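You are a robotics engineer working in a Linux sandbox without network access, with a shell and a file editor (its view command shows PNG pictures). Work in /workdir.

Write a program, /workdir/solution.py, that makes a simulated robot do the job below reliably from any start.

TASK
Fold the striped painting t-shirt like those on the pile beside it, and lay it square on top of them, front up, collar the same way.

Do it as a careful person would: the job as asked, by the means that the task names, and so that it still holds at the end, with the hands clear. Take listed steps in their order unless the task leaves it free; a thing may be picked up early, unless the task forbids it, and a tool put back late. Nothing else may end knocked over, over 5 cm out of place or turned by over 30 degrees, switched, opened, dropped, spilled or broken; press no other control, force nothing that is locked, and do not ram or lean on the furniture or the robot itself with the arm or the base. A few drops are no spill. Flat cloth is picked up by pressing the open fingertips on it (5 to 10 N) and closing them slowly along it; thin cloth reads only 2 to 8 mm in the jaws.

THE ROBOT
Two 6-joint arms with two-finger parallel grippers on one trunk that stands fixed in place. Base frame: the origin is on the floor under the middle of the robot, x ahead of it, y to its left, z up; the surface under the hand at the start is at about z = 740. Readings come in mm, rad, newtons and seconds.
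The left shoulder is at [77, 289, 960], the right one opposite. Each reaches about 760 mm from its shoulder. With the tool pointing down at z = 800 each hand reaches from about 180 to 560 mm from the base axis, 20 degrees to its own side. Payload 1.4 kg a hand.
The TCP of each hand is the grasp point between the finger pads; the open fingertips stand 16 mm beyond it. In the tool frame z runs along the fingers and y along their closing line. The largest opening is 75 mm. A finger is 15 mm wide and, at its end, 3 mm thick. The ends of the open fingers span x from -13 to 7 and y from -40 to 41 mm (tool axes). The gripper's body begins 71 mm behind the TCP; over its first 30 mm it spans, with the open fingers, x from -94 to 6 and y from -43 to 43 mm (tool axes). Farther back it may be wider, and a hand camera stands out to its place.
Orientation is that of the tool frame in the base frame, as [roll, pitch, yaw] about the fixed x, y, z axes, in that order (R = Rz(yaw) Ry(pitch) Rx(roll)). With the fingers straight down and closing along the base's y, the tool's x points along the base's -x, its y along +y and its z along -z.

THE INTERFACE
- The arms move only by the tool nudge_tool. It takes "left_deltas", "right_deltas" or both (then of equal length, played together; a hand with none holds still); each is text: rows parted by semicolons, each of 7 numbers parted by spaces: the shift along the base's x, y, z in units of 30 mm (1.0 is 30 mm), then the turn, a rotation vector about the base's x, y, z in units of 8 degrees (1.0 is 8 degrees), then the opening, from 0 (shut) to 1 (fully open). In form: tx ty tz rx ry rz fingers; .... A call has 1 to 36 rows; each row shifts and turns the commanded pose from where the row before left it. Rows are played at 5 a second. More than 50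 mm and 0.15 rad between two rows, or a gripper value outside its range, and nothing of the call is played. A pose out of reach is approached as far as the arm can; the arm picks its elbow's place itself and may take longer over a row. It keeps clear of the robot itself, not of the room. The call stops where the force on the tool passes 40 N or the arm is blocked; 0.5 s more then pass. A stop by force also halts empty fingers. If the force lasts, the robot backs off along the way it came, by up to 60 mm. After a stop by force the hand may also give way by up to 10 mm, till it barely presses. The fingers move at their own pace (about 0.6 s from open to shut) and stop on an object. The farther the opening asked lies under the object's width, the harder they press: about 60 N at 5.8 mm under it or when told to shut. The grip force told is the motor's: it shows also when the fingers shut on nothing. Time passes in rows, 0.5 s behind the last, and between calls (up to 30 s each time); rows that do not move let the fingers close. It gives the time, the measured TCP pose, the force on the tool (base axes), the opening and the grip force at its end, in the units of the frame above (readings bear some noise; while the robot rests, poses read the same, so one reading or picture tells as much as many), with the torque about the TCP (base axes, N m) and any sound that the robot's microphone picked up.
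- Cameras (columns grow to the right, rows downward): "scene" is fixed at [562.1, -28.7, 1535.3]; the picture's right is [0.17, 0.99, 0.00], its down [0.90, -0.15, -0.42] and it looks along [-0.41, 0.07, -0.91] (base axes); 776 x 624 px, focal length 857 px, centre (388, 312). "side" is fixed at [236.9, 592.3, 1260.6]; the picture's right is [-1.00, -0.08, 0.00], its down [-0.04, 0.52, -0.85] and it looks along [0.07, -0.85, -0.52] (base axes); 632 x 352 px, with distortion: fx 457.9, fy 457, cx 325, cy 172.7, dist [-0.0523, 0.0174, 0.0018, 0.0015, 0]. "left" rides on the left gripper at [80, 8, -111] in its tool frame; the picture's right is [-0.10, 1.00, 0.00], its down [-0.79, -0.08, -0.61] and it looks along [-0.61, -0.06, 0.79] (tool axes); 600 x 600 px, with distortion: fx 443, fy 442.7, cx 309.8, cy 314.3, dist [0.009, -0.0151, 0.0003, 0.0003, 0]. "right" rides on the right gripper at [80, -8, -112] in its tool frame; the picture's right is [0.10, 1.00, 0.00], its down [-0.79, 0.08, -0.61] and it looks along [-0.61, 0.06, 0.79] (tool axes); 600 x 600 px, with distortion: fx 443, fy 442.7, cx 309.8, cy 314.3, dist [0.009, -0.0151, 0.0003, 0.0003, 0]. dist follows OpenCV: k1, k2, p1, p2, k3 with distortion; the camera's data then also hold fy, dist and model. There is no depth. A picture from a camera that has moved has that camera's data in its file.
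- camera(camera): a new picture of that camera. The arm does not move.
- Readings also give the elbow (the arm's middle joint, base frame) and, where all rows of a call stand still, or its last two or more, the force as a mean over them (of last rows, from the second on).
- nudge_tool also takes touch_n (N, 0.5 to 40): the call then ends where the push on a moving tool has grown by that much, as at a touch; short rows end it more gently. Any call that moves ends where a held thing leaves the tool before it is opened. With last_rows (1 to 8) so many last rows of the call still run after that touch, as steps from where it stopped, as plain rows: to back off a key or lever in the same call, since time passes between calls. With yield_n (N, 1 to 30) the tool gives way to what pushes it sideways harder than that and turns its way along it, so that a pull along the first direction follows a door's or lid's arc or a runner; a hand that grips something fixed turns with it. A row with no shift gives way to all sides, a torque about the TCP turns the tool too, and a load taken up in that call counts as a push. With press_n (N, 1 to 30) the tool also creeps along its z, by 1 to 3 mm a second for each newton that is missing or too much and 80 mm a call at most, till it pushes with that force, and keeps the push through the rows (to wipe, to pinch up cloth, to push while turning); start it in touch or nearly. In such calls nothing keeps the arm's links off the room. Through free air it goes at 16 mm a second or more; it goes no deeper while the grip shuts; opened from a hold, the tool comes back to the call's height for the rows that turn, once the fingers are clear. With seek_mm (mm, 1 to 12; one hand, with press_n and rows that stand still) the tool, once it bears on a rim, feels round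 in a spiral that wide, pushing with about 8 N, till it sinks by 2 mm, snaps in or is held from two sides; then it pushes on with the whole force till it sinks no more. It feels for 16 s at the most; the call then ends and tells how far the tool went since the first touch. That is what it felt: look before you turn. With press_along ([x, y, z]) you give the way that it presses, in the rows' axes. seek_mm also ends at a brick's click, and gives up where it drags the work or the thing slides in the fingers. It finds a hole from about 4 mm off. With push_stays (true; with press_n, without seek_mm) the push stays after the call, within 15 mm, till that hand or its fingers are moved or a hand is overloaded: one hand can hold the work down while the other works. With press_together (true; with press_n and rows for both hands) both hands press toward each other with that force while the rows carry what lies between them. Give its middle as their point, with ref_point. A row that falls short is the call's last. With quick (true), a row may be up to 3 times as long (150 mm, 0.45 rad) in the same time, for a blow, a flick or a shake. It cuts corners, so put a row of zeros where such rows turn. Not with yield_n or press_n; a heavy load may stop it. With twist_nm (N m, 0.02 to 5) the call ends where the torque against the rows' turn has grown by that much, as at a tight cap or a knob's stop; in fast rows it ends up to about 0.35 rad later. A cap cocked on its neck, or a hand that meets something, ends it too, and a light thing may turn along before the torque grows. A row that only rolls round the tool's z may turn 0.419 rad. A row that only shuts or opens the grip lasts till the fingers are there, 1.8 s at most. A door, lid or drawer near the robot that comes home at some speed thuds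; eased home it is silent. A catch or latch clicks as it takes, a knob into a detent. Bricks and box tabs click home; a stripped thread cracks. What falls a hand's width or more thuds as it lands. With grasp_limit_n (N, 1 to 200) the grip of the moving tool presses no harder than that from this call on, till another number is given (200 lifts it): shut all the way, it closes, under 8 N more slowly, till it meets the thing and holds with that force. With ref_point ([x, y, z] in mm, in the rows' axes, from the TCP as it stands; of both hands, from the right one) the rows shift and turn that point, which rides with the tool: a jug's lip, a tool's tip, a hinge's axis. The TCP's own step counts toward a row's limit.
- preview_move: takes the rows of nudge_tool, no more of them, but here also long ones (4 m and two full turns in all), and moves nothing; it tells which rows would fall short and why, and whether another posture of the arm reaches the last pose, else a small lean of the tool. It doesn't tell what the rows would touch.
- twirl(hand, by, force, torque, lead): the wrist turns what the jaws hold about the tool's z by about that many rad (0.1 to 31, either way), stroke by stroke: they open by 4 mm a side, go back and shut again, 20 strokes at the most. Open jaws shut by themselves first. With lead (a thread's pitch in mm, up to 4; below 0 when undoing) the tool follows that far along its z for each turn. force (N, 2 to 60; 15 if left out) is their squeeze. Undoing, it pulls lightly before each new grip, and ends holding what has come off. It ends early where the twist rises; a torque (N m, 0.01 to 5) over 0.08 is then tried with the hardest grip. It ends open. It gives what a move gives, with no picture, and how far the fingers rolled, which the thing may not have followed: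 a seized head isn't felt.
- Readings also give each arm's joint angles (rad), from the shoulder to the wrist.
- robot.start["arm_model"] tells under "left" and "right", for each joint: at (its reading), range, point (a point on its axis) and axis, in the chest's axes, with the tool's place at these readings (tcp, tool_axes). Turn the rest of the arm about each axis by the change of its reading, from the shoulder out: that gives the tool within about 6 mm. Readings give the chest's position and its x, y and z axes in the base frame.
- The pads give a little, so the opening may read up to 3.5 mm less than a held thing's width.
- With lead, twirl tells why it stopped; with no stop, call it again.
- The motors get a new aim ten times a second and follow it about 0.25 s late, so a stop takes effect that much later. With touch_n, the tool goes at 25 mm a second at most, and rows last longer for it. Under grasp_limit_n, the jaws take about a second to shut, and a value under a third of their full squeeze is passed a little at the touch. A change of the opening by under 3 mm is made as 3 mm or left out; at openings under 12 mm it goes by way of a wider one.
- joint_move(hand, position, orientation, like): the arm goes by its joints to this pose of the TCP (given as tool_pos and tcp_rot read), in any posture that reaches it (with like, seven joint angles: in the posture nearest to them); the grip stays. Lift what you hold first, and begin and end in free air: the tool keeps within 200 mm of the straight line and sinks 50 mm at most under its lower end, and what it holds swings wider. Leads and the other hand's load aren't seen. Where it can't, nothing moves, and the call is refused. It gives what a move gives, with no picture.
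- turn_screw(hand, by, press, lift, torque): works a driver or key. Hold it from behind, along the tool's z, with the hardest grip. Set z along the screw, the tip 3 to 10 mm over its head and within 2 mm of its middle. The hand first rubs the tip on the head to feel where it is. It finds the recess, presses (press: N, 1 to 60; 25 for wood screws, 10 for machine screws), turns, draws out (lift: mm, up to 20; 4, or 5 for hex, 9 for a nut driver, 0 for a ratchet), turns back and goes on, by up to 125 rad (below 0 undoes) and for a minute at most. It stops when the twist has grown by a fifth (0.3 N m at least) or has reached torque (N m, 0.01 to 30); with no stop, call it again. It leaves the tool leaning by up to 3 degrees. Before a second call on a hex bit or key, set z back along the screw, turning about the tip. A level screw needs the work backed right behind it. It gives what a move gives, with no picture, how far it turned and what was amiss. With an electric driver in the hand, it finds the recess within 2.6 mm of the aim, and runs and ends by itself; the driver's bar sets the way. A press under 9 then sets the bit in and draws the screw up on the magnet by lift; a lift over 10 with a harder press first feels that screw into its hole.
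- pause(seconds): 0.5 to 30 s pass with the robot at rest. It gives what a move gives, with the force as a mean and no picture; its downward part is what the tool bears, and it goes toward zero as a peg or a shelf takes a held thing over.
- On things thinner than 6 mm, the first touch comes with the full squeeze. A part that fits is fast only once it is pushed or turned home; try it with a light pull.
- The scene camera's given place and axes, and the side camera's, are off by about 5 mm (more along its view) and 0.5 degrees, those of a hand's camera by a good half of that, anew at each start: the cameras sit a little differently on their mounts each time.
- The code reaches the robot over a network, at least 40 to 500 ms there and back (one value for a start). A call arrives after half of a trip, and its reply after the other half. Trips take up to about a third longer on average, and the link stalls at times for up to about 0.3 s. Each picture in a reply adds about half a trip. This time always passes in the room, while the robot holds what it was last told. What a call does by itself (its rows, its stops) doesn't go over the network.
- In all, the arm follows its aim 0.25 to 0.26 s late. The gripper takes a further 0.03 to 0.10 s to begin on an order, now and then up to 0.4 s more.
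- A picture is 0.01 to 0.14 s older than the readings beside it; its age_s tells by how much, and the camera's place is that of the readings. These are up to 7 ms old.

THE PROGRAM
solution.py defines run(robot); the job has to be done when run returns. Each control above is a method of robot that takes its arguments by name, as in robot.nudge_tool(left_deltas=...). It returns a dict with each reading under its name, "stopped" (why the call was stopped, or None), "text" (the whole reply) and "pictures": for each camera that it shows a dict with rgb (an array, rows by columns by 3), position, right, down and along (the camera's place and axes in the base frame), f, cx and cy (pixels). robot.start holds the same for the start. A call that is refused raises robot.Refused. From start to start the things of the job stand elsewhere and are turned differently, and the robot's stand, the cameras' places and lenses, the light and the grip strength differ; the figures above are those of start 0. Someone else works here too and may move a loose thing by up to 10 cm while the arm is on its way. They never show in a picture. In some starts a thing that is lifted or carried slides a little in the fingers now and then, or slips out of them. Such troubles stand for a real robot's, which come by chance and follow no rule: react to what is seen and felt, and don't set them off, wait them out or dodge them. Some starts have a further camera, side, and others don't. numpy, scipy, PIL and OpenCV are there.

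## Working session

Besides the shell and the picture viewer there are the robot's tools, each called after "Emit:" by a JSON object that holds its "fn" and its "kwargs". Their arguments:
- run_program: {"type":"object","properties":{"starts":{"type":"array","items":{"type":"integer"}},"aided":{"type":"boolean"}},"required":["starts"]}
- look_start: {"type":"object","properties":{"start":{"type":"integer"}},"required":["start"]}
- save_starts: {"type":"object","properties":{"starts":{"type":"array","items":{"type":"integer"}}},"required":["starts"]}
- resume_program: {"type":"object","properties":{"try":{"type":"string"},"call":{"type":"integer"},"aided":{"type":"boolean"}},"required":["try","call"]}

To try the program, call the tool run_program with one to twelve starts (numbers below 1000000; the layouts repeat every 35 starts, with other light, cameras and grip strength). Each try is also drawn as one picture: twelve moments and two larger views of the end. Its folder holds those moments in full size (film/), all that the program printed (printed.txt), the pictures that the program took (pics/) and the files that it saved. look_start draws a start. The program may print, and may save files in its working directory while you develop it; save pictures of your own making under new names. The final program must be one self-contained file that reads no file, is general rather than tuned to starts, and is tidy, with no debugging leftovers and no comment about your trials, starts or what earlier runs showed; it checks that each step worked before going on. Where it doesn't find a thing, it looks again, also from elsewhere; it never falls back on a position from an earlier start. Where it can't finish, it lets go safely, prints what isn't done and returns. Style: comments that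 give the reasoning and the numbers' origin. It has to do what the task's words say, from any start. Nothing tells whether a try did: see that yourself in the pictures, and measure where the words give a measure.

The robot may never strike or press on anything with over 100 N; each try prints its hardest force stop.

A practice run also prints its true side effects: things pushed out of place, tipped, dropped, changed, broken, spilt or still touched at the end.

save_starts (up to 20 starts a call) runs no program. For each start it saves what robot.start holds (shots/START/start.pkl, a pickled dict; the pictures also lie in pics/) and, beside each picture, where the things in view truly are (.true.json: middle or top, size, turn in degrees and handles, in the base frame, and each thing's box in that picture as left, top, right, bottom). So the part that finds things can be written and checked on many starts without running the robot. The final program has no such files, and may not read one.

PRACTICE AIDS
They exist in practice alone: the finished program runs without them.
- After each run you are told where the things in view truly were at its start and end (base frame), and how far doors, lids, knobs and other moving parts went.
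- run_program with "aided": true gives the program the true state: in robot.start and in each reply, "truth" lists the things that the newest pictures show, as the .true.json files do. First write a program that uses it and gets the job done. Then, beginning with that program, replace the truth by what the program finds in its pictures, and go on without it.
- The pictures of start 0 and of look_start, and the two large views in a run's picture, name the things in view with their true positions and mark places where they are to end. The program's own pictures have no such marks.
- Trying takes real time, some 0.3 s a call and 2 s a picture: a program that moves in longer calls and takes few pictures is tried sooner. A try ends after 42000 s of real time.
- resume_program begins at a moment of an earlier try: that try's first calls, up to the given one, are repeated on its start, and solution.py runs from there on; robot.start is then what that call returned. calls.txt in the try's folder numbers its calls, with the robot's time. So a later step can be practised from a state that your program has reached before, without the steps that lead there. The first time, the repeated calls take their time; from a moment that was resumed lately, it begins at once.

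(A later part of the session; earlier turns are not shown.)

Emit:
{"fn": "run_program", "kwargs": {"starts": [1,2,7,8,5,22,18,17,3,9,25,4], "aided": true}}

```text
start 1: the program ran to its end; ended at 665 s after 426 calls; force stops 3, the hardest at 41 N; side effects: tee pile was pushed out of place; picture: runs/015_start1/film.png
truly, at the start (base frame, mm): striped t-shirt middle [411.0, -8.0, 742.0], its own corners (two of the hem, then the upper outer ends) [[177.0, 155.0, 742.0], [183.0, -178.0, 742.0], [530.0, -258.0, 743.0], [521.0, 247.0, 743.0]], the middle of its top edge [614.0, -4.0, 742.0], 100% lying open; folded striped t-shirt middle [330.0, -425.0, 771.0], turned -89.0 degrees; folded striped t-shirt middle [340.0, -421.0, 750.0], turned -91.0 degrees
truly, at the end (base frame, mm): striped t-shirt middle [486.0, 166.0, 747.0], its own corners (two of the hem, then the upper outer ends) [[491.0, 402.0, 763.0], [545.0, 362.0, 761.0], [404.0, 59.0, 749.0], [496.0, 73.0, 762.0]], the middle of its top edge [430.0, -26.0, 742.0], 53% lying open; folded striped t-shirt middle [374.0, -209.0, 771.0], turned -87.0 degrees; folded striped t-shirt middle [353.0, -206.0, 750.0], turned -87.0 degrees
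Not done: the shirt is not folded on the pile, as the fingers got no hold of the shirt.
Not done: the pile is not put back, as the pile is not back in its place.

start 2: the program ran to its end; ended at 252 s after 212 calls; force stops 0; side effects: none; picture: runs/015_start2/film.png
truly, at the start (base frame, mm): striped t-shirt middle [430.0, 9.0, 742.0], its own corners (two of the hem, then the upper outer ends) [[232.0, 215.0, 742.0], [172.0, -113.0, 742.0], [497.0, -260.0, 743.0], [588.0, 237.0, 743.0]], the middle of its top edge [630.0, -27.0, 742.0], 100% lying open; folded striped t-shirt middle [330.0, -475.0, 771.0], turned -89.0 degrees; folded striped t-shirt middle [340.0, -471.0, 750.0], turned -91.0 degrees
truly, at the end (base frame, mm): striped t-shirt middle [480.0, 163.0, 747.0], its own corners (two of the hem, then the upper outer ends) [[487.0, 396.0, 754.0], [537.0, 348.0, 754.0], [406.0, 54.0, 745.0], [486.0, 65.0, 761.0]], the middle of its top edge [437.0, -28.0, 742.0], 53% lying open; folded striped t-shirt middle [334.0, -470.0, 771.0], turned -92.0 degrees; folded striped t-shirt middle [327.0, -469.0, 750.0], turned -91.0 degrees
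Not done: the shirt is not folded on the pile, as the fingers got no hold of the shirt.

start 7: the program ran to its end; ended at 351 s after 312 calls; force stops 0; side effects: none; picture: runs/015_start7/film.png
truly, at the start (base frame, mm): striped t-shirt middle [446.0, 98.0, 742.0], its own corners (two of the hem, then the upper outer ends) [[186.0, 215.0, 742.0], [252.0, -111.0, 742.0], [609.0, -126.0, 743.0], [508.0, 368.0, 743.0]], the middle of its top edge [645.0, 139.0, 742.0], 100% lying open; folded striped t-shirt middle [330.0, -375.0, 771.0], turned -89.0 degrees; folded striped t-shirt middle [340.0, -371.0, 750.0], turned -91.0 degrees
truly, at the end (base frame, mm): striped t-shirt middle [484.0, 166.0, 747.0], its own corners (two of the hem, then the upper outer ends) [[477.0, 410.0, 760.0], [552.0, 369.0, 755.0], [405.0, 61.0, 746.0], [481.0, 76.0, 766.0]], the middle of its top edge [430.0, -27.0, 742.0], 54% lying open; folded striped t-shirt middle [346.0, -367.0, 771.0], turned -90.0 degrees; folded striped t-shirt middle [327.0, -371.0, 750.0], turned -95.0 degrees
Not done: the shirt is not folded on the pile, as the pile is not to be seen on the right.

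start 8: the program ran to its end; ended at 399 s after 270 calls; force stops 0; side effects: tee pile was pushed out of place; picture: runs/015_start8/film.png
truly, at the start (base frame, mm): striped t-shirt middle [457.0, 64.0, 742.0], its own corners (two of the hem, then the upper outer ends) [[220.0, 223.0, 742.0], [232.0, -110.0, 742.0], [581.0, -184.0, 743.0], [563.0, 320.0, 743.0]], the middle of its top edge [660.0, 71.0, 742.0], 100% lying open; folded striped t-shirt middle [330.0, -425.0, 771.0], turned -89.0 degrees; folded striped t-shirt middle [340.0, -421.0, 750.0], turned -91.0 degrees
truly, at the end (base frame, mm): striped t-shirt middle [490.0, 171.0, 747.0], its own corners (two of the hem, then the upper outer ends) [[490.0, 410.0, 754.0], [555.0, 364.0, 756.0], [409.0, 67.0, 746.0], [482.0, 76.0, 760.0]], the middle of its top edge [434.0, -21.0, 742.0], 53% lying open; folded striped t-shirt middle [322.0, -211.0, 771.0], turned -85.0 degrees; folded striped t-shirt middle [286.0, -209.0, 750.0], turned -89.0 degrees
Not done: the shirt is not folded on the pile, as a place is out of reach.
Not done: the pile is not put back, as a move was stopped: stopped in row 1 (left hand): the arm was blocked (hand on the other arm); the commanded pose is now the measured one.

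start 5: the program ran to its end; ended at 221 s after 183 calls; force stops 0; side effects: none; picture: runs/015_start5/film.png
truly, at the start (base frame, mm): striped t-shirt middle [455.0, 38.0, 742.0], its own corners (two of the hem, then the upper outer ends) [[176.0, 98.0, 742.0], [308.0, -207.0, 742.0], [660.0, -149.0, 743.0], [460.0, 315.0, 743.0]], the middle of its top edge [641.0, 118.0, 742.0], 100% lying open; folded striped t-shirt middle [330.0, -425.0, 771.0], turned -89.0 degrees; folded striped t-shirt middle [340.0, -421.0, 750.0], turned -91.0 degrees
truly, at the end (base frame, mm): striped t-shirt middle [337.0, -417.0, 795.0], its own corners (two of the hem, then the upper outer ends) [[439.0, -370.0, 792.0], [425.0, -435.0, 790.0], [343.0, -403.0, 792.0], [361.0, -370.0, 790.0]], the middle of its top edge [447.0, -428.0, 788.0], 28% lying open; folded striped t-shirt middle [353.0, -420.0, 771.0], turned -92.0 degrees; folded striped t-shirt middle [346.0, -418.0, 750.0], turned -91.0 degrees

start 22: the program ran to its end; ended at 329 s after 245 calls; force stops 2, the hardest at 40 N; side effects: tee pile was pushed out of place; picture: runs/015_start22/film.png
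truly, at the start (base frame, mm): striped t-shirt middle [418.0, 41.0, 742.0], its own corners (two of the hem, then the upper outer ends) [[203.0, 229.0, 742.0], [172.0, -103.0, 742.0], [509.0, -221.0, 743.0], [556.0, 282.0, 743.0]], the middle of its top edge [620.0, 22.0, 742.0], 100% lying open; folded striped t-shirt middle [330.0, -425.0, 771.0], turned -89.0 degrees; folded striped t-shirt middle [340.0, -421.0, 750.0], turned -91.0 degrees
truly, at the end (base frame, mm): striped t-shirt middle [484.0, 168.0, 747.0], its own corners (two of the hem, then the upper outer ends) [[460.0, 417.0, 754.0], [547.0, 364.0, 755.0], [400.0, 53.0, 745.0], [465.0, 83.0, 760.0]], the middle of its top edge [427.0, -23.0, 742.0], 54% lying open; folded striped t-shirt middle [275.0, -401.0, 771.0], turned -101.0 degrees; folded striped t-shirt middle [261.0, -401.0, 750.0], turned -98.0 degrees
Not done: the shirt is not folded on the pile, as a place is out of reach.
Not done: the pile is not put back, as the pile is not back in its place.

start 18: the program ran to its end; ended at 368 s after 241 calls; force stops 0; side effects: none; picture: runs/015_start18/film.png
truly, at the start (base frame, mm): striped t-shirt middle [493.0, -70.0, 742.0], its own corners (two of the hem, then the upper outer ends) [[330.0, 164.0, 742.0], [219.0, -150.0, 742.0], [517.0, -346.0, 743.0], [685.0, 130.0, 743.0]], the middle of its top edge [684.0, -137.0, 742.0], 100% lying open; folded striped t-shirt middle [380.0, -525.0, 771.0], turned -89.0 degrees; folded striped t-shirt middle [390.0, -521.0, 750.0], turned -91.0 degrees
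truly, at the end (base frame, mm): striped t-shirt middle [388.0, -520.0, 795.0], its own corners (two of the hem, then the upper outer ends) [[487.0, -463.0, 791.0], [468.0, -525.0, 788.0], [419.0, -483.0, 798.0], [376.0, -501.0, 786.0]], the middle of its top edge [492.0, -538.0, 784.0], 28% lying open; folded striped t-shirt middle [412.0, -524.0, 771.0], turned -93.0 degrees; folded striped t-shirt middle [404.0, -519.0, 750.0], turned -91.0 degrees

start 17: the program ran to its end; ended at 413 s after 333 calls; force stops 0; side effects: none; picture: runs/015_start17/film.png
truly, at the start (base frame, mm): striped t-shirt middle [438.0, 120.0, 742.0], its own corners (two of the hem, then the upper outer ends) [[170.0, 219.0, 742.0], [259.0, -102.0, 742.0], [616.0, -93.0, 743.0], [481.0, 394.0, 743.0]], the middle of its top edge [633.0, 174.0, 742.0], 100% lying open; folded striped t-shirt middle [330.0, -325.0, 771.0], turned -89.0 degrees; folded striped t-shirt middle [340.0, -321.0, 750.0], turned -91.0 degrees
truly, at the end (base frame, mm): striped t-shirt middle [321.0, -325.0, 794.0], its own corners (two of the hem, then the upper outer ends) [[447.0, -300.0, 794.0], [430.0, -370.0, 793.0], [325.0, -288.0, 802.0], [300.0, -288.0, 789.0]], the middle of its top edge [410.0, -335.0, 790.0], 29% lying open; folded striped t-shirt middle [325.0, -318.0, 771.0], turned -94.0 degrees; folded striped t-shirt middle [338.0, -320.0, 750.0], turned -92.0 degrees

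start 3: the program ran to its end; ended at 224 s after 185 calls; force stops 0; side effects: none; picture: runs/015_start3/film.png
truly, at the start (base frame, mm): striped t-shirt middle [484.0, -62.0, 742.0], its own corners (two of the hem, then the upper outer ends) [[239.0, 83.0, 742.0], [268.0, -249.0, 742.0], [621.0, -304.0, 743.0], [576.0, 199.0, 743.0]], the middle of its top edge [686.0, -44.0, 742.0], 100% lying open
truly, at the end (base frame, mm): striped t-shirt middle [381.0, -473.0, 794.0], its own corners (two of the hem, then the upper outer ends) [[485.0, -412.0, 791.0], [470.0, -487.0, 789.0], [412.0, -424.0, 793.0], [381.0, -482.0, 786.0]], the middle of its top edge [495.0, -481.0, 783.0], 28% lying open; folded striped t-shirt middle [395.0, -471.0, 771.0], turned -91.0 degrees; folded striped t-shirt middle [399.0, -470.0, 750.0], turned -91.0 degrees

start 9: the program ran to its end; ended at 417 s after 278 calls; force stops 0; side effects: none; picture: runs/015_start9/film.png
truly, at the start (base frame, mm): striped t-shirt middle [528.0, 93.0, 742.0], its own corners (two of the hem, then the upper outer ends) [[302.0, 267.0, 742.0], [291.0, -66.0, 742.0], [635.0, -163.0, 743.0], [651.0, 342.0, 743.0]], the middle of its top edge [731.0, 87.0, 742.0], 100% lying open; folded striped t-shirt middle [430.0, -325.0, 771.0], turned -89.0 degrees; folded striped t-shirt middle [440.0, -320.0, 750.0], turned -91.0 degrees
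truly, at the end (base frame, mm): striped t-shirt middle [447.0, -319.0, 794.0], its own corners (two of the hem, then the upper outer ends) [[557.0, -276.0, 792.0], [546.0, -345.0, 789.0], [471.0, -280.0, 799.0], [485.0, -315.0, 786.0]], the middle of its top edge [539.0, -335.0, 795.0], 28% lying open; folded striped t-shirt middle [445.0, -317.0, 771.0], turned -93.0 degrees; folded striped t-shirt middle [448.0, -316.0, 750.0], turned -92.0 degrees

start 25: the program ran to its end; ended at 402 s after 310 calls; force stops 1, the hardest at 40 N; side effects: none; picture: runs/015_start25/film.png
truly, at the start (base frame, mm): striped t-shirt middle [444.0, 118.0, 742.0], its own corners (two of the hem, then the upper outer ends) [[250.0, 326.0, 742.0], [184.0, 0.0, 742.0], [507.0, -152.0, 743.0], [606.0, 343.0, 743.0]], the middle of its top edge [643.0, 78.0, 742.0], 100% lying open; folded striped t-shirt middle [330.0, -375.0, 771.0], turned -89.0 degrees; folded striped t-shirt middle [340.0, -371.0, 750.0], turned -91.0 degrees
truly, at the end (base frame, mm): striped t-shirt middle [336.0, -371.0, 794.0], its own corners (two of the hem, then the upper outer ends) [[437.0, -319.0, 793.0], [426.0, -389.0, 789.0], [353.0, -348.0, 797.0], [358.0, -308.0, 792.0]], the middle of its top edge [447.0, -389.0, 783.0], 29% lying open; folded striped t-shirt middle [361.0, -368.0, 771.0], turned -92.0 degrees; folded striped t-shirt middle [365.0, -367.0, 750.0], turned -92.0 degrees

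start 4: the program ran to its end; ended at 483 s after 378 calls; force stops 0; side effects: tee pile was pushed out of place; tee pile was pushed out of place; picture: runs/015_start4/film.png
truly, at the start (base frame, mm): striped t-shirt middle [473.0, 106.0, 742.0], its own corners (two of the hem, then the upper outer ends) [[222.0, 242.0, 742.0], [265.0, -89.0, 742.0], [619.0, -130.0, 743.0], [555.0, 371.0, 743.0]], the middle of its top edge [674.0, 132.0, 742.0], 100% lying open; folded striped t-shirt middle [330.0, -375.0, 771.0], turned -89.0 degrees; folded striped t-shirt middle [340.0, -371.0, 750.0], turned -91.0 degrees
truly, at the end (base frame, mm): striped t-shirt middle [487.0, 170.0, 747.0], its own corners (two of the hem, then the upper outer ends) [[497.0, 405.0, 756.0], [551.0, 366.0, 752.0], [405.0, 67.0, 746.0], [492.0, 75.0, 766.0]], the middle of its top edge [433.0, -23.0, 742.0], 54% lying open; folded striped t-shirt middle [313.0, -189.0, 750.0], turned -85.0 degrees; folded striped t-shirt middle [438.0, -141.0, 767.0], turned -16.0 degrees
Not done: the shirt is not folded on the pile, as the fingers got no hold of the shirt.
Not done: the pile is not put back, as a move was stopped: stopped in row 5 (left hand): the arm was blocked (arm near the other arm); the commanded pose is now the measured one.
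```

```bash
cd /workdir; ls runs | tail -15; wc -l dev/a3.py dev/s3.py dev/f4.py solution.py
```

```text
014_start7
014_start8
014_start9
015_start1
015_start17
015_start18
015_start2
015_start22
015_start25
015_start3
015_start4
015_start5
015_start7
015_start8
015_start9
   329 dev/a3.py
   255 dev/s3.py
   507 dev/f4.py
  1091 solution.py
  2182 total
```

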